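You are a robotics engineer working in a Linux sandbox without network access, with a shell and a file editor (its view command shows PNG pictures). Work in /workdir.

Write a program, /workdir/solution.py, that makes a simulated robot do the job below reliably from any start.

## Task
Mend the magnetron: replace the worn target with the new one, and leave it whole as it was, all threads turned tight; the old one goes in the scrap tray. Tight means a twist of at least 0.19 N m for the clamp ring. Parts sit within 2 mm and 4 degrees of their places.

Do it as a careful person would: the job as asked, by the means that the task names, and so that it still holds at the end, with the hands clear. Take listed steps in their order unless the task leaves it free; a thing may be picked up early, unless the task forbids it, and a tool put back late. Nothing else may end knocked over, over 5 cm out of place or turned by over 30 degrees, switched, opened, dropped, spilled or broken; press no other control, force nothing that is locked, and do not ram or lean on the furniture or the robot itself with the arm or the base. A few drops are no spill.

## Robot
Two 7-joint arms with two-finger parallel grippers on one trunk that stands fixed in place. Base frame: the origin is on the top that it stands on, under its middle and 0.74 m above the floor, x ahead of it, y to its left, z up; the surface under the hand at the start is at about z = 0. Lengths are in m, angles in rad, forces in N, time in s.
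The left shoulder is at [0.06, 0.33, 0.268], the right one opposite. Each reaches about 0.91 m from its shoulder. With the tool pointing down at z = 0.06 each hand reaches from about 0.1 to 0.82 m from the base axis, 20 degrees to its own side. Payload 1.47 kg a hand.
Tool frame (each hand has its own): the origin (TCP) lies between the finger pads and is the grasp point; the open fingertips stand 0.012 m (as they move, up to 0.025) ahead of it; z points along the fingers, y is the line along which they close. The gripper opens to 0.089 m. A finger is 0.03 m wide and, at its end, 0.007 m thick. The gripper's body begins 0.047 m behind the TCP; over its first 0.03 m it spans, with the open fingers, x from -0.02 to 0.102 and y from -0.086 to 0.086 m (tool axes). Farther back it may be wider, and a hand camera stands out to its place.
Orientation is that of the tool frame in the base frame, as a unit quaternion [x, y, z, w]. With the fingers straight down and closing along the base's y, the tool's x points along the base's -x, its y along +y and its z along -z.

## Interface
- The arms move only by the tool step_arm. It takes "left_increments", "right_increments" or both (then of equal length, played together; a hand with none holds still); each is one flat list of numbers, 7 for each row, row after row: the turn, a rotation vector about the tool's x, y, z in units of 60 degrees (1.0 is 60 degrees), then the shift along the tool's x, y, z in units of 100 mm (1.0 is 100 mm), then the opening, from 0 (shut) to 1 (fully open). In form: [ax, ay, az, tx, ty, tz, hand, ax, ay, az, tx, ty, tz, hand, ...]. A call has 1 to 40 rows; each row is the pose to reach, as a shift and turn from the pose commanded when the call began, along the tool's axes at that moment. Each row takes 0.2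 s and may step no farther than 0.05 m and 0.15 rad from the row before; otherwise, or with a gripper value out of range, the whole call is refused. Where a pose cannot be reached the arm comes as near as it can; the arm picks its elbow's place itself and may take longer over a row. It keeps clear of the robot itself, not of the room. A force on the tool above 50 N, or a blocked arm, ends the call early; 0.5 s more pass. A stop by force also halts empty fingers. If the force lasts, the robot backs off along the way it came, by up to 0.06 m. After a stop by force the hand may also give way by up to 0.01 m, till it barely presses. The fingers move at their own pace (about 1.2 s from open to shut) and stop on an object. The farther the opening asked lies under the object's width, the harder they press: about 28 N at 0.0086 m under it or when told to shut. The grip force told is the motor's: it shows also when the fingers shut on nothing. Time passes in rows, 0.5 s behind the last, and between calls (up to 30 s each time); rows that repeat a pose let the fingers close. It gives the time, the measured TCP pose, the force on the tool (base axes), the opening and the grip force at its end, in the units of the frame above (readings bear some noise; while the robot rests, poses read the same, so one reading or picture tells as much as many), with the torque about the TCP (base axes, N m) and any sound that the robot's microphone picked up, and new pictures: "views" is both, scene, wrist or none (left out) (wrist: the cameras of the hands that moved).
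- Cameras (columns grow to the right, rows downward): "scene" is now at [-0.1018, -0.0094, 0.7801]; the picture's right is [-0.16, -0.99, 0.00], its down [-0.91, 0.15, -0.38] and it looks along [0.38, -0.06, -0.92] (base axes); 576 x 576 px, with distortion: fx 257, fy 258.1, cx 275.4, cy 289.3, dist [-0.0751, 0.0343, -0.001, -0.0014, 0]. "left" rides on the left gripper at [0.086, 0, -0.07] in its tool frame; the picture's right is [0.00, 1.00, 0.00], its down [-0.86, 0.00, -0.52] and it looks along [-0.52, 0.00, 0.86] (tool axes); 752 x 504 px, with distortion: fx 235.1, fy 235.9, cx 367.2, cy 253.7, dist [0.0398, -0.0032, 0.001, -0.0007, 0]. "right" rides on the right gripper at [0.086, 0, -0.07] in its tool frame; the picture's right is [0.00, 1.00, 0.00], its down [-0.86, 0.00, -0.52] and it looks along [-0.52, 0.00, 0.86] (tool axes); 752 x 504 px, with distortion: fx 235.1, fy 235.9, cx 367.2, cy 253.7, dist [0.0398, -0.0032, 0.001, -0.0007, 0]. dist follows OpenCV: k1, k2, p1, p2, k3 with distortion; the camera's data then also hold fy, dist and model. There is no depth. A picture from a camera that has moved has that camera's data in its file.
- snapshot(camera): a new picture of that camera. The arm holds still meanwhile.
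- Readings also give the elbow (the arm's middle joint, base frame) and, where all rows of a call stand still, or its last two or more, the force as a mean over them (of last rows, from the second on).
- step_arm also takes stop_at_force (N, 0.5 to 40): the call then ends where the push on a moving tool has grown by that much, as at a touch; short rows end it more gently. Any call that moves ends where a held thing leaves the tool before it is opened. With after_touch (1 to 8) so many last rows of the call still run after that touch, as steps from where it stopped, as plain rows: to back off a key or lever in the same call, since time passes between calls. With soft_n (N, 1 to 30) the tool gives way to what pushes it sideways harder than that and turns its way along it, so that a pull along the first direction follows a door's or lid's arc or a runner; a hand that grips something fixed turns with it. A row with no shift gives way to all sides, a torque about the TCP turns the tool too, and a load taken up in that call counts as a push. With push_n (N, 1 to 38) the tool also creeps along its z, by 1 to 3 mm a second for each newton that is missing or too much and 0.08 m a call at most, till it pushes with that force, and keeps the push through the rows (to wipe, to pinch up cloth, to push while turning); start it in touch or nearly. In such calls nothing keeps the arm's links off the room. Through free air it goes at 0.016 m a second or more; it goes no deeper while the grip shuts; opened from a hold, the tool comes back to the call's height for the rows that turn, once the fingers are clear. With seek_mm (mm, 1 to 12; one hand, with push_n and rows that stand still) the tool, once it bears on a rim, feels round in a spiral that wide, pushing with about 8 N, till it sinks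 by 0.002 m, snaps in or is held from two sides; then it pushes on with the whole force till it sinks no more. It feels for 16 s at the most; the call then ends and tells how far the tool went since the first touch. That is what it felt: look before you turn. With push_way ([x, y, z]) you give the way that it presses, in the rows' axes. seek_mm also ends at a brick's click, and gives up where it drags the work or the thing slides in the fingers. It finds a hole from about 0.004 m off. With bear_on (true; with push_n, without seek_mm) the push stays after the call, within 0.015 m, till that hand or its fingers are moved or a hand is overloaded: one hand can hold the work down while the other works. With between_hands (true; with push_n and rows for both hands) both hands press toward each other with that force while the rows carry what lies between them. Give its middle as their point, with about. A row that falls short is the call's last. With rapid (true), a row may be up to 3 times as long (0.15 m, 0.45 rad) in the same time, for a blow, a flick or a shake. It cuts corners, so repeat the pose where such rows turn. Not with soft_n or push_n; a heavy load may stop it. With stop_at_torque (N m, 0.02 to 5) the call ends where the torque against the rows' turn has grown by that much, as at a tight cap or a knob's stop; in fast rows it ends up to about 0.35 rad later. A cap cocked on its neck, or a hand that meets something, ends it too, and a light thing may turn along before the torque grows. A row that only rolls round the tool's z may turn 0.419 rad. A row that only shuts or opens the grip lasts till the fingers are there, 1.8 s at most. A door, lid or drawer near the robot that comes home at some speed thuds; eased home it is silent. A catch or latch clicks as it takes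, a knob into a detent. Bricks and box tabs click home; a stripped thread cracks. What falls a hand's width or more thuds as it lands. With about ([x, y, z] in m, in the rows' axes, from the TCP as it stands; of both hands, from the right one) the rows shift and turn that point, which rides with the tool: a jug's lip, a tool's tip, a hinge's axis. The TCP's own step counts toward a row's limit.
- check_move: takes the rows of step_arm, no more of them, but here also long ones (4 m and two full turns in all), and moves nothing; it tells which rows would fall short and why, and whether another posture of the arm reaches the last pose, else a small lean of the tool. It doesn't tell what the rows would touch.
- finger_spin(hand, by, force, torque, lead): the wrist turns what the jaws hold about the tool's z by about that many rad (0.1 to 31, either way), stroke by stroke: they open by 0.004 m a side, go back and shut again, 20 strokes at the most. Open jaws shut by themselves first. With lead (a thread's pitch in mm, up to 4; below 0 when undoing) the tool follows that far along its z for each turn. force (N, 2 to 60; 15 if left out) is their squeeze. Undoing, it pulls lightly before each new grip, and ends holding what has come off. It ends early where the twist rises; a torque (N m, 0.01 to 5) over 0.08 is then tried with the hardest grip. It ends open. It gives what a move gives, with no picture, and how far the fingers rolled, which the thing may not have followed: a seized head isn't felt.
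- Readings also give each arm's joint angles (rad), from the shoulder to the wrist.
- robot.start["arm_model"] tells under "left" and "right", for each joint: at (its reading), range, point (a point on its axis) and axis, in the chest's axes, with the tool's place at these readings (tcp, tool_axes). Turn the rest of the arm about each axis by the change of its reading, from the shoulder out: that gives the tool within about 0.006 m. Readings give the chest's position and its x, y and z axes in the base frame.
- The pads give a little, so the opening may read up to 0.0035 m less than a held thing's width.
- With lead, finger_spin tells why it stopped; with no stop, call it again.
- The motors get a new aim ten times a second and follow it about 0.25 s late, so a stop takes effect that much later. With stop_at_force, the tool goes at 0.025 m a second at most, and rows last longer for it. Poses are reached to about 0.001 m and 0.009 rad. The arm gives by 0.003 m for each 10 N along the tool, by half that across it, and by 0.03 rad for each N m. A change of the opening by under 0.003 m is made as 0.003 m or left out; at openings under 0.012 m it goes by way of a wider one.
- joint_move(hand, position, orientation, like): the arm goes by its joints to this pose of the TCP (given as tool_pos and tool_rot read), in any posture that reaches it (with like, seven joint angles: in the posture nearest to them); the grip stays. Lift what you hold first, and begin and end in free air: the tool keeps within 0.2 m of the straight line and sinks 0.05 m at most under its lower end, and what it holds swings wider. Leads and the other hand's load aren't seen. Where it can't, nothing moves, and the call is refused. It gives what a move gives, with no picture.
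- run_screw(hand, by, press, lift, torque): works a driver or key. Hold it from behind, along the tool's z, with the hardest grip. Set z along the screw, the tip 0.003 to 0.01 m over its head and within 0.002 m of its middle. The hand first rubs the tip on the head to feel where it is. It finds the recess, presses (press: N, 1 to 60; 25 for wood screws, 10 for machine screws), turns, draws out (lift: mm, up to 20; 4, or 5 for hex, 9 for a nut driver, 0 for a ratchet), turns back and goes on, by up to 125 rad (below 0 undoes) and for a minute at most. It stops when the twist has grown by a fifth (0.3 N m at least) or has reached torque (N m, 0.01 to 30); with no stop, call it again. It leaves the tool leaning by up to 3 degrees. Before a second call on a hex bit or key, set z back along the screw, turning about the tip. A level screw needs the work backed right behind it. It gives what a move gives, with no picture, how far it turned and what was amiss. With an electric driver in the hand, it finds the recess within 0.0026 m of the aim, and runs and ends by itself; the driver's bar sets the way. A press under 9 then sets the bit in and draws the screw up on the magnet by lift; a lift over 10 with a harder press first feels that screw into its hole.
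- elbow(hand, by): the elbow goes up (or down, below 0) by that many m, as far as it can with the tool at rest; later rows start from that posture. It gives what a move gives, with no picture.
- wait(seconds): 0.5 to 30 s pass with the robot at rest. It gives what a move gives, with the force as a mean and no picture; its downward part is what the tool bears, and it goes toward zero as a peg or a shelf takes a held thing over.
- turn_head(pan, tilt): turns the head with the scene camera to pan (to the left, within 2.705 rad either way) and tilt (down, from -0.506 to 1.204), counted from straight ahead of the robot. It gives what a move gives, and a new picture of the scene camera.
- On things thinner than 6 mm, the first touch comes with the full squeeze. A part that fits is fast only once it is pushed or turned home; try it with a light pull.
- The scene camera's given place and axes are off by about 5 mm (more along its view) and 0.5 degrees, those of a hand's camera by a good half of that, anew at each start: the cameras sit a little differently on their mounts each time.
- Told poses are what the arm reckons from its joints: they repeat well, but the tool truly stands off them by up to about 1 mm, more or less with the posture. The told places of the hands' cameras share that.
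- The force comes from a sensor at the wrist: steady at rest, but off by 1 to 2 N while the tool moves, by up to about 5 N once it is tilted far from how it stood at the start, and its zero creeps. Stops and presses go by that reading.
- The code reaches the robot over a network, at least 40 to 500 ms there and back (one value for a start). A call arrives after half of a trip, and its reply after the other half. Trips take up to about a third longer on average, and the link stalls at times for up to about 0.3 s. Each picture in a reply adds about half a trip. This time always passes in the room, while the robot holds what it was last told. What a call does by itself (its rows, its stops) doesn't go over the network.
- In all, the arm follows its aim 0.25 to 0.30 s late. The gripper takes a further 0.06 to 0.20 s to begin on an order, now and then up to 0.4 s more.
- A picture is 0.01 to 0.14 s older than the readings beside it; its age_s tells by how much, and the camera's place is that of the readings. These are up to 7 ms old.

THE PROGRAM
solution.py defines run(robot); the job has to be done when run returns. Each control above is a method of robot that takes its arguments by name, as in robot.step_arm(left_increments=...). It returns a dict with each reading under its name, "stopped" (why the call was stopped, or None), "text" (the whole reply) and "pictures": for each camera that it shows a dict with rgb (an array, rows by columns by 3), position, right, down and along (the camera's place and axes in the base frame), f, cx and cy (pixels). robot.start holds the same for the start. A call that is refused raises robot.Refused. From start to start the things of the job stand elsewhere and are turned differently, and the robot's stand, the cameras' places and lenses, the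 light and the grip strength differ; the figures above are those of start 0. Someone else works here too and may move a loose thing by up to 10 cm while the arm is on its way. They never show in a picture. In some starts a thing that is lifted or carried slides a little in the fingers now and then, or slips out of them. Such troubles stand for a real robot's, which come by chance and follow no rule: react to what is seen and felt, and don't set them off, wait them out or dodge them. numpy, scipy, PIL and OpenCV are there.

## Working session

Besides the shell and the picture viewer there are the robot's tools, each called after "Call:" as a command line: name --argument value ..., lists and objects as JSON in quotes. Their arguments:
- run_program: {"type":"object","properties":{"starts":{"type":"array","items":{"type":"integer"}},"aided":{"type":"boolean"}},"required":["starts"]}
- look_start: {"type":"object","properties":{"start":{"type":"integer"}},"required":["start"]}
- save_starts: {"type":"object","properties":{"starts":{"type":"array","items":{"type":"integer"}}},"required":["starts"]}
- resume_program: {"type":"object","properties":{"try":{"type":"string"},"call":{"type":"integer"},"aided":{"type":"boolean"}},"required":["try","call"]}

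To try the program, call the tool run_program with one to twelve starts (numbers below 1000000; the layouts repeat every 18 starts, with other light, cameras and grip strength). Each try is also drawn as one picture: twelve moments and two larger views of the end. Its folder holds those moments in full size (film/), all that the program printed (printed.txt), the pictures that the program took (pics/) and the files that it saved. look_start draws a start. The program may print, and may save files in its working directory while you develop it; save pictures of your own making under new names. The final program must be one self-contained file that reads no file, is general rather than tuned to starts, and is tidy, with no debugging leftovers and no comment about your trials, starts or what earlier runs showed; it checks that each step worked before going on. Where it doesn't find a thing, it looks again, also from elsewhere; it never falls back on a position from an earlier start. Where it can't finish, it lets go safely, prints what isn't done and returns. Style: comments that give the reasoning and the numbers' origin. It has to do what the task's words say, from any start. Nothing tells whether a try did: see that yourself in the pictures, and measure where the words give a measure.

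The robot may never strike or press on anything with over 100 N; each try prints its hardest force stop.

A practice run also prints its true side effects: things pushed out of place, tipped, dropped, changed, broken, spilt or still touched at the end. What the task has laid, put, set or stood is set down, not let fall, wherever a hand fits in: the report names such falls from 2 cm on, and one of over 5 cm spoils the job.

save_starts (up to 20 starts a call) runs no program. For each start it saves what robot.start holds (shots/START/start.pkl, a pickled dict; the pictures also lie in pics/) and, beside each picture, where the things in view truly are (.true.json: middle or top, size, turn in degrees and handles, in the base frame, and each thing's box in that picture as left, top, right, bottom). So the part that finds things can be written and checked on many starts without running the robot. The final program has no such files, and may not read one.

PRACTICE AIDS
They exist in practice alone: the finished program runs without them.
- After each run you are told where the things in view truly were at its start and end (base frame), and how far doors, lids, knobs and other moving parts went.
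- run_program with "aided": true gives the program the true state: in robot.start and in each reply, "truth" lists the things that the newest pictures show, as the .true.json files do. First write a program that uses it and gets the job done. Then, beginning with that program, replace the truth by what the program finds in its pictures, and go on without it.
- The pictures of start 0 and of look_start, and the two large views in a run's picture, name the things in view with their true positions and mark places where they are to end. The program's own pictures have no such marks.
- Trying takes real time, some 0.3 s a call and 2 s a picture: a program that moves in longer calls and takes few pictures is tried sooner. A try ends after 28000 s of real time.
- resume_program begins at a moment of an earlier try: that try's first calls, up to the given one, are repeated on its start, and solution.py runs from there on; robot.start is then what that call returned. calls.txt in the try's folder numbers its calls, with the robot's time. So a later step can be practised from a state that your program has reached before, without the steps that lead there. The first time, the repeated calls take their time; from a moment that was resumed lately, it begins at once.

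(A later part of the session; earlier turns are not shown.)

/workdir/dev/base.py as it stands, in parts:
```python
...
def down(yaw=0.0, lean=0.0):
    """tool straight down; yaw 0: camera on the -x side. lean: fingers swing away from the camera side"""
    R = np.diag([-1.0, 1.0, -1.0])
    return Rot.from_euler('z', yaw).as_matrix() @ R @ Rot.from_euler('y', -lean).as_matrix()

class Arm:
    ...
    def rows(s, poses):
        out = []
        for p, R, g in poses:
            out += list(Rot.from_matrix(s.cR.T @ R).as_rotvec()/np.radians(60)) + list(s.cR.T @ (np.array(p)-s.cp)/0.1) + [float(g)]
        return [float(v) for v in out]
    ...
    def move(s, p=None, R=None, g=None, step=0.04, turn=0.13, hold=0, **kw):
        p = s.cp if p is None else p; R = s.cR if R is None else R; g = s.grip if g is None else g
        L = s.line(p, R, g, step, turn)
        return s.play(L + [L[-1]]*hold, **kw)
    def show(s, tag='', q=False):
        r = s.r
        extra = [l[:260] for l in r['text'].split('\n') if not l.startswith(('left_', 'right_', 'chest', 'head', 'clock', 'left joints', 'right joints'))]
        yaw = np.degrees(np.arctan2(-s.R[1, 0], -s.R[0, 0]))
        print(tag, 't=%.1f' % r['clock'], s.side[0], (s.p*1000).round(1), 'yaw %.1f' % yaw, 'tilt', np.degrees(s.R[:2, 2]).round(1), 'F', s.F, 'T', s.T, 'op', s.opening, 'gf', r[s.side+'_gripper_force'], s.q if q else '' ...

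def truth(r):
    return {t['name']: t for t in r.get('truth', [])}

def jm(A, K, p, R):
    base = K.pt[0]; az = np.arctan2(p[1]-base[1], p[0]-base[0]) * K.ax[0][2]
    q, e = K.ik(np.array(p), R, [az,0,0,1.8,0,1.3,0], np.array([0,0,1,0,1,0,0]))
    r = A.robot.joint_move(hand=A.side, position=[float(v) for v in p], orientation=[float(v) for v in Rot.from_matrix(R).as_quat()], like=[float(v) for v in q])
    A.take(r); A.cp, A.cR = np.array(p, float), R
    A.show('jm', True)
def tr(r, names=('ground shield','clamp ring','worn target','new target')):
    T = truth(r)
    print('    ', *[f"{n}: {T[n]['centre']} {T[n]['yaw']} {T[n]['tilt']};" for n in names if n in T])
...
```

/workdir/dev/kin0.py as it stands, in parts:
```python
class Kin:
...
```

View /tmp/a.png

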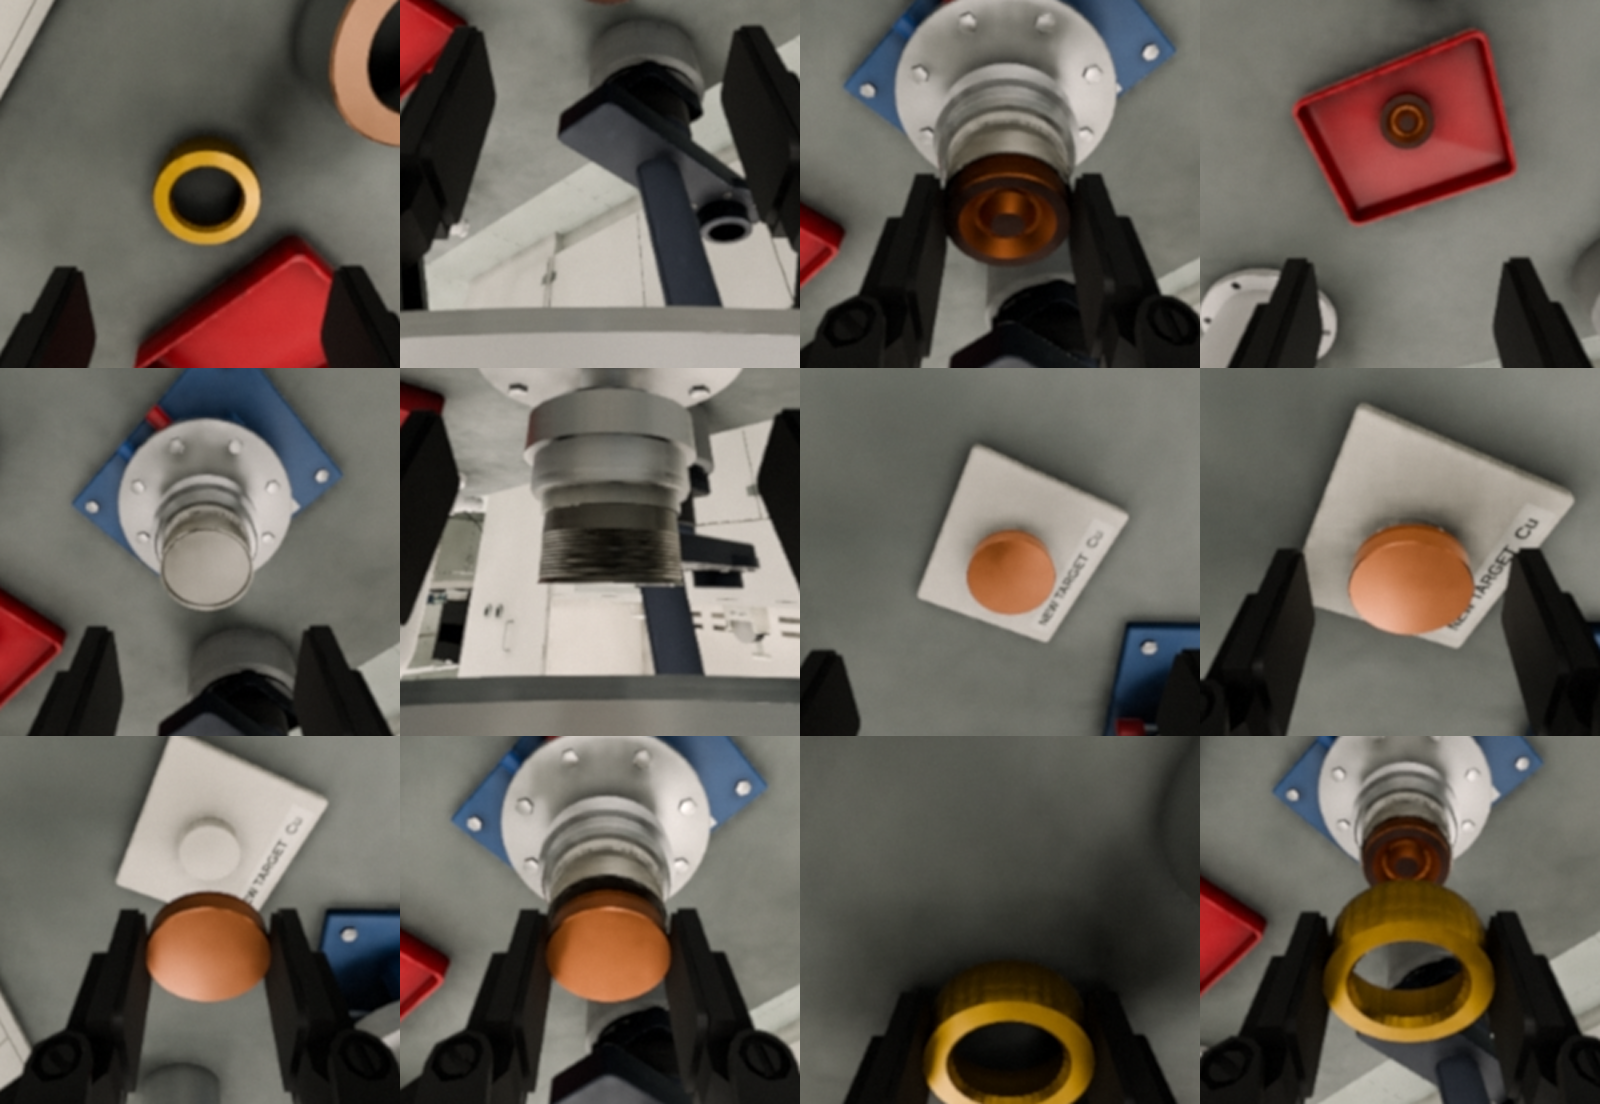

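```bash
cd /workdir; cat > dev/e6.py <<'EOF'
def run(robot):
    L = Arm(robot, 'left')
    M = np.array([0.1506, -0.0993, 0.0]); Y = lambda a: down(np.radians(a)); W=lambda w: w/0.0887
    L.cR = Y(135); L.grip = W(0.028)
    def touch(z, f=3, tag='touch'):
        cp=L.cp.copy(); cR=L.cR
        r = L.move([cp[0],cp[1],z], step=0.001, stop_at_force=f, views='wrist'); L.cp[:2]=cp[:2]; L.cR=cR; L.show(tag); tr(r)
    def go(p,R=None,**k):
        L.move(p,R,**k); e=L.p-p
        if np.abs(e).max()>0.0005: L.cp+=e; L.move(p)
        L.show('go')
    # probe the rim: 3 mm off
    go(M+[0.003,0,0.152]); touch(0.14, tag='rim +3')
    go(M+[0.0015,0,0.152]); touch(0.14, tag='rim +1.5')
    go(M+[0,0,0.152]); touch(0.14)
    for d in ([1,0,0],[-1,0,0],[0,1,0],[0,-1,0]):
        c=L.cp.copy(); L.move(c+0.003*np.array(d), step=0.0005, hold=1); L.show('side %s'%d); L.move(c)
    r=L.move(g=W(0.05), views='wrist'); tr(r)
    r=L.move(M+[0,0,0.2], g=W(0.07), views='wrist'); tr(r)
    P = np.array([0.2895, 0.0898, 0])
    L.move(P+[0,0,0.2]); go(P+[0,0,0.026]); r=L.move(g=W(0.035), hold=1, views='wrist'); L.show('grip'); tr(r)
    L.move(P+[0,0,0.2]); L.move(M+[0,0,0.2], Y(195)); go(M+[0,0,0.16]); r=robot.snapshot(camera='left'); tr(r)
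    touch(0.135)
    for k in range(12):
        L.move(L.cp-[0,0,0.001], hold=1); L.show('press')
        for a in (165,135,105,75):
            r=L.move(L.cp-[0,0,0.0001], R=Y(a), turn=0.2, stop_at_torque=0.2, views='wrist' if a==75 else 'none')
            if r['stopped']: break
        L.show('turn'); tr(r,['clamp ring'])
        if r['stopped']: break
        L.move(g=W(0.06)); L.move(L.cp+[0,0,0.001], R=Y(195), turn=0.4); L.move(g=W(0.035), hold=1); L.show('grip')
    for k in range(10):
        r=L.move(R=Rot.from_euler('z',-3,degrees=True).as_matrix()@L.cR, hold=1); L.show('tight')
        if abs(L.T[2])>0.3: break
    r=L.move(g=W(0.07), views='wrist'); tr(r)
    L.move(M+[0,0,0.2], Y(135))
    P = np.array([0.2915, -0.002, 0])
    L.move(P+[0,0,0.2], g=1); go(P+[0,0,0.04]); r=L.move(g=W(0.045), hold=1, views='wrist'); L.show('grip'); tr(r)
    L.move(P+[0,0,0.2]); L.move(M+[0,0,0.2]); go(M+[0,0,0.175]); r=robot.snapshot(camera='left'); tr(r)
    touch(0.12)
    for k in range(8):
        r=L.move(L.cp-[0,0,0.0015], hold=1); L.show('press')
        if L.F[2]>20: break
    r=L.move(g=1, views='wrist'); tr(r)
    r=L.move(M+[0,0,0.22], views='wrist'); tr(r)
EOF
cat dev/base.py dev/kin0.py dev/e6.py > solution.py
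```

```text
(no output)
```

Call:
resume_program --try "006_start0" --call 131 --aided true

```text
start 0: the program ran to its end; ended at 558 s after 130 calls; force stops 0; side effects: none; picture: runs/007_start0/film.png
truly, at the start (base frame, m): new target middle [0.273, -0.216, 0.023], turned -113.0 degrees; clamp ring middle [0.15, -0.1, 0.121], turned -90.0 degrees; ground shield middle [0.15, -0.1, 0.11], turned -90.0 degrees; worn target middle [0.15, -0.1, 0.123], turned -90.0 degrees; scrap top [0.19, 0.14, 0.004], turned -90.0 degrees; target rest middle [0.27, -0.215, 0.009], turned -113.0 degrees; leaflet middle [0.487, -0.003, 0.133], turned -85.0 degrees; scrap tray middle [0.19, 0.14, 0.011], turned -90.0 degrees
truly, at the end (base frame, m): new target middle [0.15, -0.1, 0.123], turned -69.0 degrees; clamp ring middle [0.15, -0.1, 0.121], turned -177.0 degrees; ground shield middle [0.15, -0.1, 0.111], turned -90.0 degrees; worn target middle [0.2, 0.138, 0.009], turned -65.0 degrees; scrap top [0.19, 0.14, 0.004], turned -90.0 degrees; target rest middle [0.27, -0.215, 0.009], turned -113.0 degrees; scrap tray middle [0.19, 0.14, 0.011], turned -90.0 degrees; leaflet middle [0.487, -0.003, 0.133], turned -85.0 degrees
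-69.0 0;
go t=523.8 l [291.   -1.5  39.4] yaw 135.4 tilt [ 0.1 -0. ] F [-0.1 -0.1 -0.3] T [ 0.   -0.01  0.01] op 0.0884 gf 0.1 
grip t=525.8 l [292.   -1.3  39.5] yaw 135.4 tilt [ 0.1 -0. ] F [-0.9  0.5  0.8] T [ 0.05 -0.07  0.03] op 0.058 gf 27.3 
     ground shield: [0.291, -0.002, 0.025] -90.0 0; clamp ring: [0.15, -0.1, 0.121] -177.0 0; worn target: [0.2, 0.138, 0.009] -65.0 0; new target: [0.15, -0.1, 0.123] -69.0 0;
go t=531.6 l [151.  -99.1 175. ] yaw 135.3 tilt [0.  0.1] F [ 0.   0.1 -2.4] T [-0.02 -0.01  0.01] op 0.058 gf 27.8 
     ground shield: [0.15, -0.099, 0.161] -90.0 0; clamp ring: [0.15, -0.1, 0.121] -177.0 0; worn target: [0.2, 0.138, 0.009] -65.0 0; new target: [0.15, -0.1, 0.123] -69.0 0;
touch t=544.1 l [151.4 -99.  125.4] yaw 135.3 tilt [0.1 0.1] F [ 0.2 -0.7 -2.4] T [-0.05 -0.03  0.01] op 0.058 gf 27.9  stopped in row 11 (left hand): the force on the tool changed by as much as was asked; the commanded pose now lies on the row's line, as far along as the tool got
     ground shield: [0.15, -0.099, 0.111] -90.0 0; clamp ring: [0.15, -0.1, 0.121] -177.0 0; worn target: [0.2, 0.138, 0.009] -65.0 0; new target: [0.15, -0.1, 0.123] -69.0 0;
press t=545.5 l [151.5 -99.3 125.2] yaw 135.3 tilt [0.  0.1] F [-0.1  0.2  1.3] T [-0.01 -0.02  0.01] op 0.058 gf 28.0 
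press t=546.7 l [151.2 -99.1 125.1] yaw 135.3 tilt [0.1 0.1] F [ 0.6 -0.6  3.8] T [ 0.   -0.02  0.02] op 0.058 gf 28.0 
press t=548.0 l [151.2 -99.3 125.3] yaw 135.4 tilt [ 0.2 -0.1] F [0.2 0.9 7.9] T [ 0.04 -0.02  0.01] op 0.058 gf 27.5 
press t=549.3 l [151.4 -99.6 125.2] yaw 135.4 tilt [ 0.2 -0.1] F [-1.2  3.  10.9] T [ 0.06 -0.02  0.03] op 0.058 gf 27.9 
press t=550.6 l [151.4 -99.6 124.9] yaw 135.4 tilt [ 0.3 -0.1] F [-0.4  5.2 14.8] T [ 0.09 -0.04  0.01] op 0.058 gf 27.7 
press t=551.8 l [ 151.6 -100.1  123.2] yaw 135.4 tilt [ 0.3 -0.1] F [-0.2  4.9 14.5] T [ 0.08 -0.04  0.02] op 0.058 gf 28.1 
press t=553.1 l [ 151.8 -100.2  122.1] yaw 135.4 tilt [ 0.3 -0.1] F [-0.4  4.9 14.5] T [ 0.07 -0.03  0.02] op 0.058 gf 28.0 
press t=554.3 l [ 151.9 -100.4  121.4] yaw 135.4 tilt [ 0.4 -0.3] F [-0.6  3.2 14.7] T [0.03 0.   0.01] op 0.058 gf 27.6 
     ground shield: [0.15, -0.1, 0.111] -90.0 0; clamp ring: [0.15, -0.1, 0.121] -177.0 0; worn target: [0.2, 0.138, 0.009] -65.0 0; new target: [0.15, -0.1, 0.123] -69.0 0;
     ground shield: [0.15, -0.1, 0.111] -90.0 0; clamp ring: [0.15, -0.1, 0.121] -177.0 0; worn target: [0.2, 0.138, 0.009] -65.0 0; new target: [0.15, -0.1, 0.123] -69.0 0;
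```

```bash
cd /workdir; cat runs/007_start0/printed.txt | sed 's/stopped in row.*/STOP/' | sed 's/worn target[^;]*;//; s/  */ /g' | cut -c1-170 | head -62
```

```text
go t=343.0 l [154. -99. 151.7] yaw 135.1 tilt [ 0.1 -0. ] F [-0.3 0. -1. ] T [-0.01 -0.05 0. ] op 0.0377 gf 24.8 
rim +3 t=345.5 l [154.1 -99.5 147. ] yaw 135.1 tilt [ 0.1 -0. ] F [-0.6 -0.2 0.1] T [ 0.01 -0.05 0.01] op 0.0377 gf 25.4 STOP
 ground shield: [0.291, -0.003, 0.025] -90.0 0; clamp ring: [0.289, 0.089, 0.009] -121.0 0; new target: [0.153, -0.1, 0.125] -69.0 0;
go t=346.7 l [152.5 -99.4 152.1] yaw 135.1 tilt [ 0.1 -0. ] F [-0.1 -0.1 -1. ] T [ 0. -0.01 0.01] op 0.0377 gf 25.6 
rim +1.5 t=349.1 l [152.4 -99.4 146.9] yaw 135.1 tilt [ 0.1 -0. ] F [-0.5 0.3 0.3] T [-0.01 -0.03 0.01] op 0.0377 gf 24.9 STOP
 ground shield: [0.291, -0.003, 0.025] -90.0 0; clamp ring: [0.289, 0.089, 0.009] -121.0 0; new target: [0.152, -0.101, 0.125] -69.0 0;
go t=351.4 l [150.6 -99.4 151.7] yaw 135.1 tilt [ 0.1 -0. ] F [-0.4 0.1 -1.2] T [-0.02 -0.06 0. ] op 0.0377 gf 25.1 
touch t=354.0 l [150.8 -99.2 145.3] yaw 135.1 tilt [ 0.1 -0. ] F [-0.1 0.8 -0.3] T [-0.02 -0.02 0.01] op 0.0377 gf 25.4 STOP
 ground shield: [0.291, -0.003, 0.025] -90.0 0; clamp ring: [0.289, 0.089, 0.009] -121.0 0; new target: [0.15, -0.1, 0.123] -69.0 0;
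side [1, 0, 0] t=356.6 l [151.8 -99.6 146.3] yaw 135.0 tilt [ 0. -0.] F [-4. 2.2 1.2] T [ 0.01 0.03 -0.01] op 0.0377 gf 25.4 
side [-1, 0, 0] t=360.0 l [149.3 -99.5 146.4] yaw 135.2 tilt [ 0.3 -0.1] F [2.6 0.1 0.8] T [-0.04 -0.08 0.01] op 0.0377 gf 24.7 
side [0, 1, 0] t=363.7 l [150.9 -97.7 146.3] yaw 135.1 tilt [ 0.2 -0.2] F [-1. -2.3 0.3] T [-0.06 -0.03 0. ] op 0.0377 gf 25.8 
side [0, -1, 0] t=367.1 l [150.8 -99.8 145.7] yaw 135.1 tilt [0.2 0.4] F [-0.1 8. 2.8] T [ 0.12 -0.04 -0.04] op 0.0377 gf 25.3 
 ground shield: [0.291, -0.003, 0.025] -90.0 0; clamp ring: [0.289, 0.089, 0.009] -121.0 0; new target: [0.15, -0.1, 0.123] -69.0 0;
 ground shield: [0.291, -0.003, 0.025] -90.0 0; clamp ring: [0.289, 0.089, 0.009] -121.0 0; new target: [0.15, -0.1, 0.123] -69.0 0;
go t=376.2 l [288.9 90.3 26.4] yaw 135.3 tilt [0. 0.1] F [-0.3 0.2 -0.1] T [-0.04 -0.04 0. ] op 0.0699 gf 0.1 
grip t=378.2 l [289.3 90.2 25.5] yaw 135.3 tilt [0. 0.1] F [-0.1 0.1 -0.2] T [-0.04 -0.04 0.01] op 0.0484 gf 28.0 
 ground shield: [0.291, -0.003, 0.025] -90.0 0; clamp ring: [0.289, 0.089, 0.009] -122.0 0; new target: [0.15, -0.1, 0.123] -69.0 0;
go t=386.1 l [ 152.1 -100. 159.9] yaw -165.1 tilt [-0.1 0.2] F [ 0. 0. -1.] T [-0.01 0. 0. ] op 0.0481 gf 28.3 
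 ground shield: [0.291, -0.003, 0.025] -90.0 0; clamp ring: [0.151, -0.101, 0.138] -63.0 0; new target: [0.15, -0.1, 0.123] -69.0 0;
touch t=389.9 l [151.6 -98.8 150.1] yaw -164.7 tilt [-0.1 0.2] F [-0.4 0.1 -0.9] T [0. 0. 0.] op 0.0481 gf 27.7 STOP
 ground shield: [0.291, -0.003, 0.025] -90.0 0; clamp ring: [0.151, -0.1, 0.128] -63.0 1; new target: [0.15, -0.1, 0.123] -69.0 0;
press t=391.3 l [151.6 -98.9 150. ] yaw -164.7 tilt [-0.1 0.2] F [-0.5 0.2 -0.7] T [-0.01 -0.01 0.01] op 0.0481 gf 28.1 
turn t=397.1 l [151.4 -99.4 149.6] yaw 75.1 tilt [0.1 0.1] F [-1.7 0.4 -1.2] T [-0.01 -0.04 0.01] op 0.0481 gf 27.5 
 clamp ring: [0.15, -0.1, 0.127] 177.0 1;
grip t=402.8 l [151.5 -98.9 150. ] yaw -164.8 tilt [-0.1 0.1] F [-0.8 1.8 0.4] T [ 0.04 -0.04 0.01] op 0.0487 gf 28.0 
press t=404.0 l [151.5 -98.9 150. ] yaw -164.8 tilt [-0.1 0.1] F [-0.8 2.1 0.3] T [ 0.05 -0.02 0. ] op 0.0487 gf 28.1 
turn t=409.9 l [150.8 -99.5 149.7] yaw 75.1 tilt [0.1 0.1] F [-2.4 2.6 3.4] T [0.04 0. 0.05] op 0.0487 gf 27.7 
 clamp ring: [0.15, -0.1, 0.124] 57.0 0;
grip t=415.6 l [151.7 -98.9 149.5] yaw -164.8 tilt [-0.1 0.2] F [-0.9 2.4 0.3] T [ 0.08 -0.02 0. ] op 0.0487 gf 28.6 
press t=416.8 l [151.7 -98.9 149.5] yaw -164.8 tilt [-0.1 0.2] F [-0.8 2.4 0.4] T [ 0.08 -0.01 0.01] op 0.0487 gf 27.8 
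turn t=422.7 l [150.8 -99.7 149. ] yaw 74.9 tilt [0.2 0.3] F [-2.7 2.6 3. ] T [-0.06 -0.25 0.04] op 0.0487 gf 27.8 
 clamp ring: [0.15, -0.1, 0.123] -64.0 0;
grip t=428.6 l [151.2 -98.9 149.5] yaw -164.8 tilt [0.1 0. ] F [-0.5 1.6 0.3] T [ 0.03 -0.01 0. ] op 0.0481 gf 27.6 
press t=429.9 l [151.2 -98.9 149.5] yaw -164.7 tilt [0.1 0.1] F [-0.5 4.9 3.4] T [ 0.04 0.02 -0.02] op 0.0481 gf 27.8 
turn t=435.8 l [150.9 -99.5 149.2] yaw 75.0 tilt [0. 0.] F [-2.4 2.8 3.2] T [-0.03 -0.01 0.04] op 0.0481 gf 27.6 
 clamp ring: [0.15, -0.1, 0.123] 176.0 0;
grip t=441.6 l [152. -98.7 149.4] yaw -164.8 tilt [0.1 0.1] F [-0.2 3. 1.1] T [ 0.05 0. -0.01] op 0.0487 gf 27.7 
press t=442.8 l [152. -98.7 149.4] yaw -164.8 tilt [0.1 0.1] F [-0.5 4.5 3.4] T [ 0.06 0. -0.02] op 0.0487 gf 27.4 
turn t=449.0 l [ 150.5 -100. 149.3] yaw 75.0 tilt [ 0. -0.3] F [-3.1 -1.5 2.8] T [-0.03 -0.03 0.04] op 0.0487 gf 27.4 
 clamp ring: [0.15, -0.1, 0.123] 56.0 0;
grip t=454.7 l [152. -98.8 148.8] yaw -164.9 tilt [-0.3 0.2] F [-0.6 2.6 0.3] T [0.06 0. 0.01] op 0.0487 gf 27.6 
press t=455.9 l [152. -98.9 148.8] yaw -164.9 tilt [-0.3 0.2] F [-0.6 4.8 3.2] T [0.07 0. 0. ] op 0.0487 gf 27.8 
turn t=461.8 l [150.6 -99.5 148.4] yaw 75.2 tilt [ 0.1 -0.2] F [-2.6 -1.2 2.5] T [-0.01 -0.03 0.02] op 0.0487 gf 28.0 
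 clamp ring: [0.15, -0.1, 0.122] -64.0 0;
grip t=467.0 l [151.4 -99. 148.5] yaw -164.8 tilt [0.1 0.4] F [-1. 2.6 0.7] T [ 0.05 -0.02 0. ] op 0.0481 gf 28.0 
press t=468.2 l [151.4 -99. 148.5] yaw -164.8 tilt [0.1 0.4] F [-0.5 4.5 3.5] T [ 0.08 0. -0.01] op 0.0481 gf 27.5 
turn t=474.0 l [150.6 -99.4 148. ] yaw 75.1 tilt [0.3 0. ] F [-2.9 2.5 3.4] T [-0.03 -0.06 0.05] op 0.0481 gf 27.6 
 clamp ring: [0.15, -0.1, 0.122] 176.0 0;
grip t=479.8 l [151.9 -99. 147.9] yaw -164.8 tilt [-0.3 0.2] F [-0.9 2.6 0.6] T [ 0.07 -0.02 0.01] op 0.0487 gf 28.1 
press t=481.1 l [151.9 -99. 147.9] yaw -164.8 tilt [-0.2 0.3] F [-0.6 4. 3.3] T [ 0.11 -0.01 -0.01] op 0.0487 gf 27.7 
turn t=486.8 l [150.6 -99.6 147.3] yaw 75.0 tilt [ 0.1 -0.2] F [-2.6 -1.1 2.5] T [0.01 0.01 0.04] op 0.0487 gf 27.8 
 clamp ring: [0.15, -0.1, 0.122] 56.0 0;
grip t=492.2 l [152.2 -98.8 147.3] yaw -164.9 tilt [0.1 0.2] F [-0.3 3.1 1.2] T [ 0.01 -0.03 0. ] op 0.0487 gf 27.9 
press t=493.4 l [152.2 -98.8 147.3] yaw -164.9 tilt [0.1 0.2] F [-0.7 4.5 3.3] T [ 0.01 -0.04 0. ] op 0.0487 gf 28.2 
turn t=499.4 l [150.5 -99.9 146.9] yaw 75.0 tilt [-0. -0.2] F [-2.8 -1.7 2.6] T [-0.02 0. 0.05] op 0.0487 gf 27.5 
 clamp ring: [0.15, -0.1, 0.121] -64.0 0;
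grip t=505.4 l [151.8 -98.9 146.6] yaw -164.9 tilt [-0.3 0.2] F [-0.8 2.6 0.3] T [ 0.04 -0.02 0. ] op 0.0481 gf 28.0 
press t=506.7 l [151.8 -98.9 146.6] yaw -164.9 tilt [-0.3 0.2] F [-0.7 2.6 0.1] T [0.03 0. 0.01] op 0.0481 gf 28.2 
turn t=512.4 l [150.9 -99.5 146. ] yaw 87.2 tilt [0.1 0.1] F [-0.7 0.6 0.3] T [-0.02 0. -0.24] op 0.0481 gf 27.6 STOP
 clamp ring: [0.15, -0.1, 0.121] -172.0 0;
tight t=513.9 l [150.9 -99.5 145.9] yaw 85.4 tilt [0.1 0.1] F [-0.8 -0.1 -0.1] T [-0.02 -0.04 0.3 ] op 0.0481 gf 28.0 
```

```bash
cd /workdir; cat > dev/e7.py <<'EOF'
def run(robot):
    L = Arm(robot, 'left')
    M = np.array([0.1506, -0.0993, 0.0]); Y = lambda a: down(np.radians(a)); W=lambda w: w/0.0887
    L.move(M+[0,0,0.17], Y(135), g=W(0.04), hold=2); L.show()
    r=L.move(M+[0,0,0.15], step=0.001, stop_at_force=3, views='wrist'); L.show('touch'); tr(r)
    for k in range(16):
        r=L.move(L.cp-[0,0,0.001], hold=1); L.show('press')
        if L.F[2]>36 or 'heard' in r['text']: break
    r=L.move(M+[0,0,0.2], g=1, views='wrist'); tr(r)
    L.move(M+[0,0,0.125]); L.move(g=W(0.045), hold=1); L.show('grip')
    for k in range(16):
        r=L.move(L.cp+[0,0,0.0005], hold=1); L.show('pull')
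        if 'heard' in r['text']: break
    L.move(g=1); r=L.move(M+[0,0,0.2], views='wrist'); tr(r)
EOF
cat dev/base.py dev/kin0.py dev/e7.py > solution.py; tail -1 runs/007_start0/calls.txt
```

```text
261 558.0 s step_arm
```

Call:
resume_program --try "007_start0" --call 261 --aided true

```text
start 0: the program ran to its end; ended at 611 s after 39 calls; force stops 0; side effects: none; picture: runs/008_start0/film.png
truly, at the start (base frame, m): new target middle [0.273, -0.216, 0.023], turned -113.0 degrees; clamp ring middle [0.15, -0.1, 0.121], turned -90.0 degrees; ground shield middle [0.15, -0.1, 0.11], turned -90.0 degrees; worn target middle [0.15, -0.1, 0.123], turned -90.0 degrees; scrap top [0.19, 0.14, 0.004], turned -90.0 degrees; target rest middle [0.27, -0.215, 0.009], turned -113.0 degrees; leaflet middle [0.487, -0.003, 0.133], turned -85.0 degrees; scrap tray middle [0.19, 0.14, 0.011], turned -90.0 degrees
truly, at the end (base frame, m): new target middle [0.15, -0.1, 0.123], turned -69.0 degrees; clamp ring middle [0.15, -0.1, 0.121], turned -151.0 degrees; ground shield middle [0.291, -0.003, 0.025], turned -90.0 degrees; worn target middle [0.189, 0.101, 0.009], turned -65.0 degrees; scrap top [0.179, 0.103, 0.004], turned -90.0 degrees; target rest middle [0.27, -0.215, 0.009], turned -113.0 degrees; scrap tray middle [0.179, 0.103, 0.011], turned -90.0 degrees; leaflet middle [0.487, -0.003, 0.133], turned -85.0 degrees
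2  6.8 18.2] T [ 0.34 -0.08  0.04] op 0.0383 gf 3.2 
     ground shield: [0.291, -0.003, 0.025] -90.0 0; clamp ring: [0.15, -0.1, 0.121] -151.0 0; worn target: [0.189, 0.101, 0.009] -65.0 0; new target: [0.15, -0.1, 0.123] -69.0 0;
grip t=587.4 l [151.1 -99.1 123. ] yaw 134.7 tilt [-0.1 -0.2] F [1.8 2.8 0.8] T [-0.06 -0.04 -0.03] op 0.0484 gf 17.8 
pull t=588.7 l [151.1 -99.1 123. ] yaw 134.7 tilt [-0.1 -0.2] F [1.8 2.8 0.8] T [-0.06 -0.04 -0.03] op 0.0484 gf 17.6 
pull t=590.0 l [151.1 -99.1 123. ] yaw 134.7 tilt [-0.1 -0.2] F [ 2.4  1.5 -0.2] T [-0.08 -0.03 -0.03] op 0.0484 gf 18.1 
pull t=591.2 l [151.1 -99.1 123. ] yaw 134.7 tilt [-0.1 -0.2] F [ 2.2  1.4 -0.3] T [-0.07 -0.05 -0.04] op 0.0484 gf 18.0 
pull t=592.5 l [151.1 -99.1 123. ] yaw 134.7 tilt [-0.1 -0.2] F [ 2.6  0.  -2.9] T [-0.09 -0.05 -0.03] op 0.0484 gf 18.4 
pull t=593.7 l [151.1 -99.1 123. ] yaw 134.7 tilt [-0.1 -0.2] F [ 2.6  0.1 -2.8] T [-0.09 -0.05 -0.04] op 0.0484 gf 18.0 
pull t=594.9 l [151.1 -99.1 123. ] yaw 134.6 tilt [-0.1 -0.2] F [ 2.9 -1.4 -5.2] T [-0.09 -0.06 -0.05] op 0.0484 gf 18.3 
pull t=596.2 l [151.1 -99.1 123. ] yaw 134.6 tilt [-0.1 -0.2] F [ 2.9 -1.1 -5.2] T [-0.12 -0.06 -0.06] op 0.0484 gf 17.9 
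pull t=597.4 l [151.2 -99.1 123. ] yaw 134.6 tilt [-0.1 -0.2] F [ 3.2 -2.6 -7.7] T [-0.12 -0.08 -0.07] op 0.0484 gf 17.7 
pull t=598.7 l [151.2 -99.1 123. ] yaw 134.6 tilt [-0.1 -0.2] F [ 3.3 -2.5 -7.7] T [-0.13 -0.06 -0.08] op 0.0484 gf 18.1 
pull t=599.9 l [151.2 -99.1 123. ] yaw 134.6 tilt [-0.1 -0.2] F [  3.6  -4.1 -10.3] T [-0.12 -0.09 -0.08] op 0.0484 gf 17.9 
pull t=601.2 l [151.2 -99.1 123. ] yaw 134.6 tilt [-0.1 -0.2] F [  3.7  -4.1 -10.2] T [-0.11 -0.08 -0.09] op 0.0484 gf 17.9 
pull t=602.4 l [151.1 -99.  123.2] yaw 134.5 tilt [-0.1  0. ] F [  3.9  -5.1 -12.2] T [-0.08 -0.09 -0.1 ] op 0.0484 gf 17.9 
pull t=603.6 l [151.1 -99.  123.2] yaw 134.5 tilt [-0.1  0. ] F [  3.9  -5.1 -12.1] T [-0.06 -0.09 -0.11] op 0.0484 gf 17.7 
pull t=604.9 l [150.5 -98.6 124.2] yaw 134.5 tilt [-0.2  0.1] F [  2.5  -5.  -12.2] T [-0.06 -0.06 -0.11] op 0.0484 gf 17.8 
pull t=606.2 l [150.5 -98.6 124.2] yaw 134.5 tilt [-0.2  0.1] F [  2.5  -4.9 -12. ] T [-0.06 -0.06 -0.1 ] op 0.0484 gf 17.8 
pull t=607.4 l [150.3 -98.5 124.7] yaw 134.5 tilt [-0.2  0.1] F [  2.6  -5.4 -13.1] T [-0.04 -0.04 -0.14] op 0.0484 gf 17.5 
     ground shield: [0.291, -0.003, 0.025] -90.0 0; clamp ring: [0.15, -0.1, 0.121] -151.0 0; worn target: [0.189, 0.101, 0.009] -65.0 0; new target: [0.15, -0.1, 0.123] -69.0 0;
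```

```bash
cd /workdir; head -8 runs/008_start0/printed.txt | sed 's/stopped in row.*/STOP/' | cut -c1-220; grep -c . runs/008_start0/calls.txt; sed -n '236,264p' runs/008_start0/calls.txt | tr '\n' ';'; echo;  sed -n '236,264p' runs/007_start0/calls.txt | tr '\n' ';'
```

```text
 t=556.0 l [150.1 -99.4 170. ] yaw 135.0 tilt [ 0.2 -0.2] F [-0.2  0.1 -0.3] T [-0.02 -0.03  0.  ] op 0.04 gf 0.1 
touch t=560.6 l [150.6 -99.8 154.2] yaw 135.0 tilt [ 0.2 -0.2] F [-0.3  0.5  0.2] T [-0.04 -0.04  0.01] op 0.04 gf 0.0  STOP
     ground shield: [0.291, -0.003, 0.025] -90.0 0; clamp ring: [0.15, -0.1, 0.121] -151.0 0; worn target: [0.189, 0.101, 0.009] -65.0 0; new target: [0.15, -0.1, 0.123] -69.0 0;
press t=562.0 l [150.6 -99.9 154.2] yaw 135.0 tilt [ 0.2 -0.2] F [-0.5  1.   2.3] T [ 0.   -0.03  0.01] op 0.04 gf 0.5 
press t=563.3 l [ 150.6 -100.   154.1] yaw 135.0 tilt [ 0.2 -0.2] F [-1.   2.4  4.7] T [ 0.03 -0.03  0.01] op 0.04 gf 0.8 
press t=564.5 l [ 150.5 -100.1  154. ] yaw 135.0 tilt [ 0.2 -0.1] F [-1.1  3.5  7.1] T [ 0.09 -0.03  0.02] op 0.0403 gf 0.9 
press t=565.8 l [ 150.4 -100.2  154. ] yaw 135.0 tilt [ 0.2 -0.1] F [-1.5  4.4  9.2] T [ 0.15 -0.03  0.03] op 0.0403 gf 1.9 
press t=567.1 l [ 150.3 -100.3  153.9] yaw 135.0 tilt [0.3 0. ] F [-1.8  5.7 11.5] T [ 0.18 -0.08  0.04] op 0.0409 gf 2.5 
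300
236 512.8 s step_arm;237 514.2 s step_arm;238 515.5 s step_arm;239 516.9 s step_arm;240 519.5 s step_arm;241 521.3 s step_arm;242 523.1 s step_arm;243 524.1 s step_arm;244 526.1 s step_arm;245 527.9 s step_arm;246 529.9 s step_arm;247 531.0 s step_arm;248 532.0 s step_arm;249 532.3 s snapshot;250 537.2 s step_arm;251 538.6 s step_arm;252 540.0 s step_arm;253 541.3 s step_arm;254 542.6 s step_arm;255 543.8 s step_arm;256 545.1 s step_arm;257 546.9 s step_arm;258 548.1 s step_arm;259 549.4 s step_arm;260 552.1 s step_arm;261 553.8 s step_arm;262 556.0 s step_arm;263 560.6 s step_arm;264 562.0 s step_arm;
236 512.4 s step_arm;237 513.9 s step_arm;238 515.1 s step_arm;239 516.6 s step_arm;240 519.2 s step_arm;241 521.0 s step_arm;242 522.8 s step_arm;243 523.8 s step_arm;244 525.8 s step_arm;245 527.8 s step_arm;246 529.6 s step_arm;247 530.6 s step_arm;248 531.6 s step_arm;249 531.9 s snapshot;250 541.0 s step_arm;251 544.1 s step_arm;252 545.5 s step_arm;253 546.7 s step_arm;254 548.0 s step_arm;255 549.3 s step_arm;256 550.6 s step_arm;257 551.8 s step_arm;258 553.1 s step_arm;259 554.3 s step_arm;260 556.3 s step_arm;261 558.0 s step_arm;
```

View /workdir/runs/008_start0/film.png

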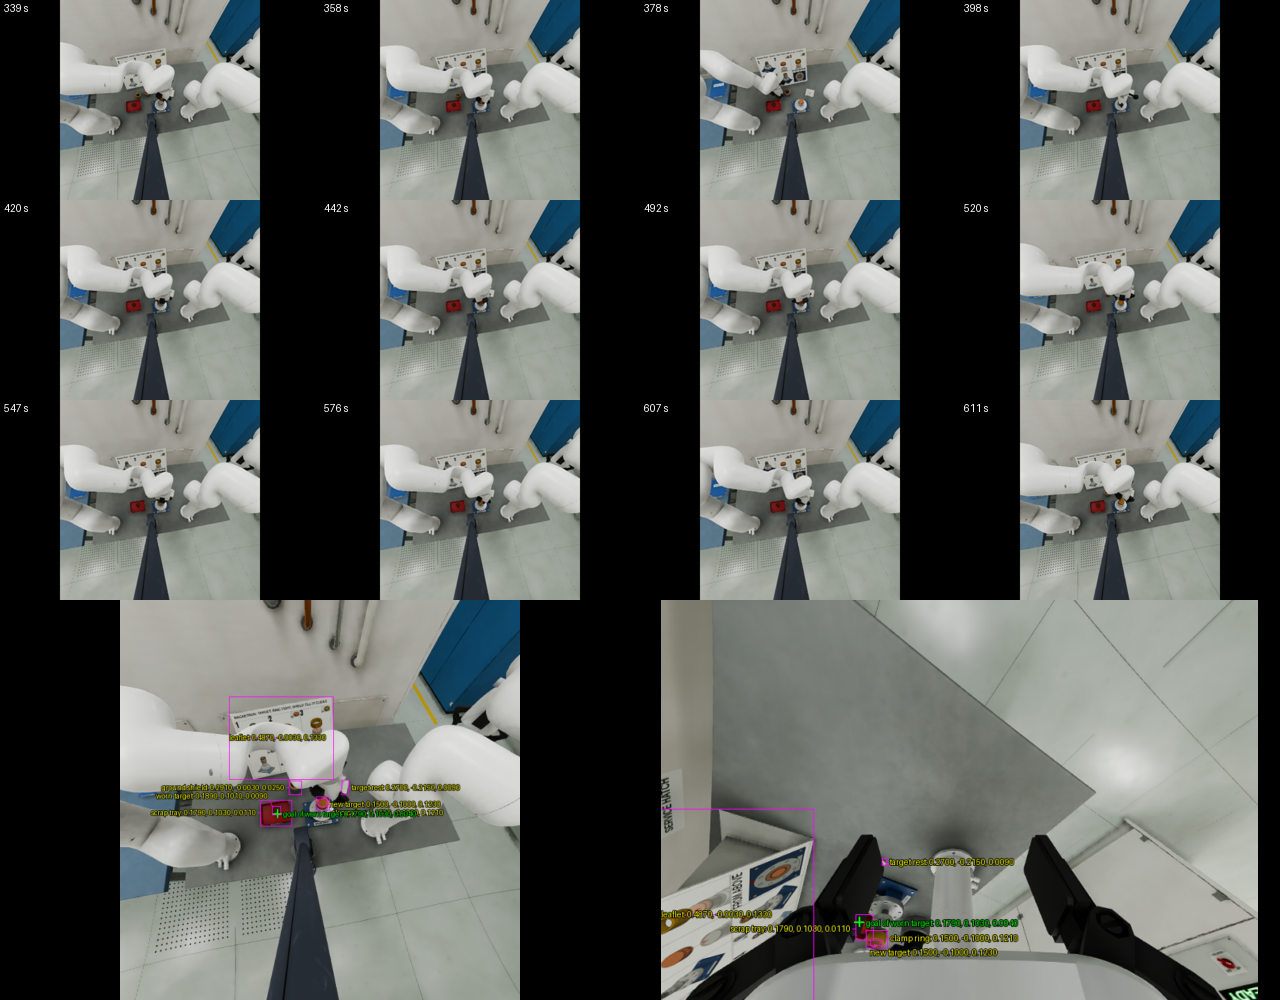

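```bash
cd /workdir; cat > dev/e8.py <<'EOF'
import time
def run(robot):
    T=truth(robot.start); M=np.array(T['ground shield']['centre']); M[2]=0
    main='left' if M[1]<0.05 else 'right'; other='right' if main=='left' else 'left'
    A=Arm(robot,main); B=Arm(robot,other); K=Kin(robot.start,main); KB=Kin(robot.start,other)
    W=lambda w: w/0.0887; sg=1 if main=='left' else -1
    B.move(B.cp*[1,1,0]+[0,0,0.42]); A.move(A.cp*[1,1,0]+[0,0,0.42])
    jm(B,KB,[0.25,-sg*0.62,0.40],down(np.radians(sg*123)))
    Y=down(np.radians(sg*135))
    jm(A,K,M+[0.08,0,0.38],Y)
    A.move(M+[0,0,0.2],views='both'); A.show('',True)
    A.move(M+[0,0,0.125]); A.move(g=0,hold=1); A.show('grip')
    f=[]
    for k in range(16):
        r=A.move(A.cp+[0,0,0.001],hold=1); f.append(float(A.F[2]))
        if 'heard' in r['text']: break
    print('pull',f); A.show()
    A.move(A.cp+[0,0,0.01]); r=A.move(M+[0,0,0.12],step=0.001,stop_at_force=5); A.show('touch')
    A.move(g=1); A.move(M+[0,0,0.17],Y); r=A.move(g=W(0.04),views='wrist'); tr(r,['ground shield'])
    r=A.move(M+[0,0,0.15],step=0.001,stop_at_force=3); A.show('top')
    f=[]
    for k in range(18):
        r=A.move(A.cp-[0,0,0.001],hold=1); f.append((float(A.F[2]),round(float(A.p[2])*1000,1)))
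        if A.F[2]>38 or 'heard' in r['text']: break
    print('push',f); A.show()
    r=A.move(M+[0,0,0.22],g=1,views='wrist'); tr(r,['ground shield'])
    if M[1]>0.1:
        A.move([0.3,-0.2,0.35])
        jm(B,KB,[0.3,0.42,0.33],down(np.radians(200)))
        for p in ([0.19,0.44,0.03],[0.15,0.2,0.145],[0.16,0.40,0.03]):
          for yaw in (150,220):
            t=time.time()
            r=robot.check_move(**{other+'_increments':B.rows([(np.array(p)+[0,0,0.1],down(np.radians(yaw)),0.7),(p,down(np.radians(yaw)),0.7)])})
            print(p,yaw,{k:v for k,v in r.items() if k!='pictures'})
EOF
cat dev/base.py dev/kin0.py dev/e8.py > solution.py
```

```text
(no output)
```

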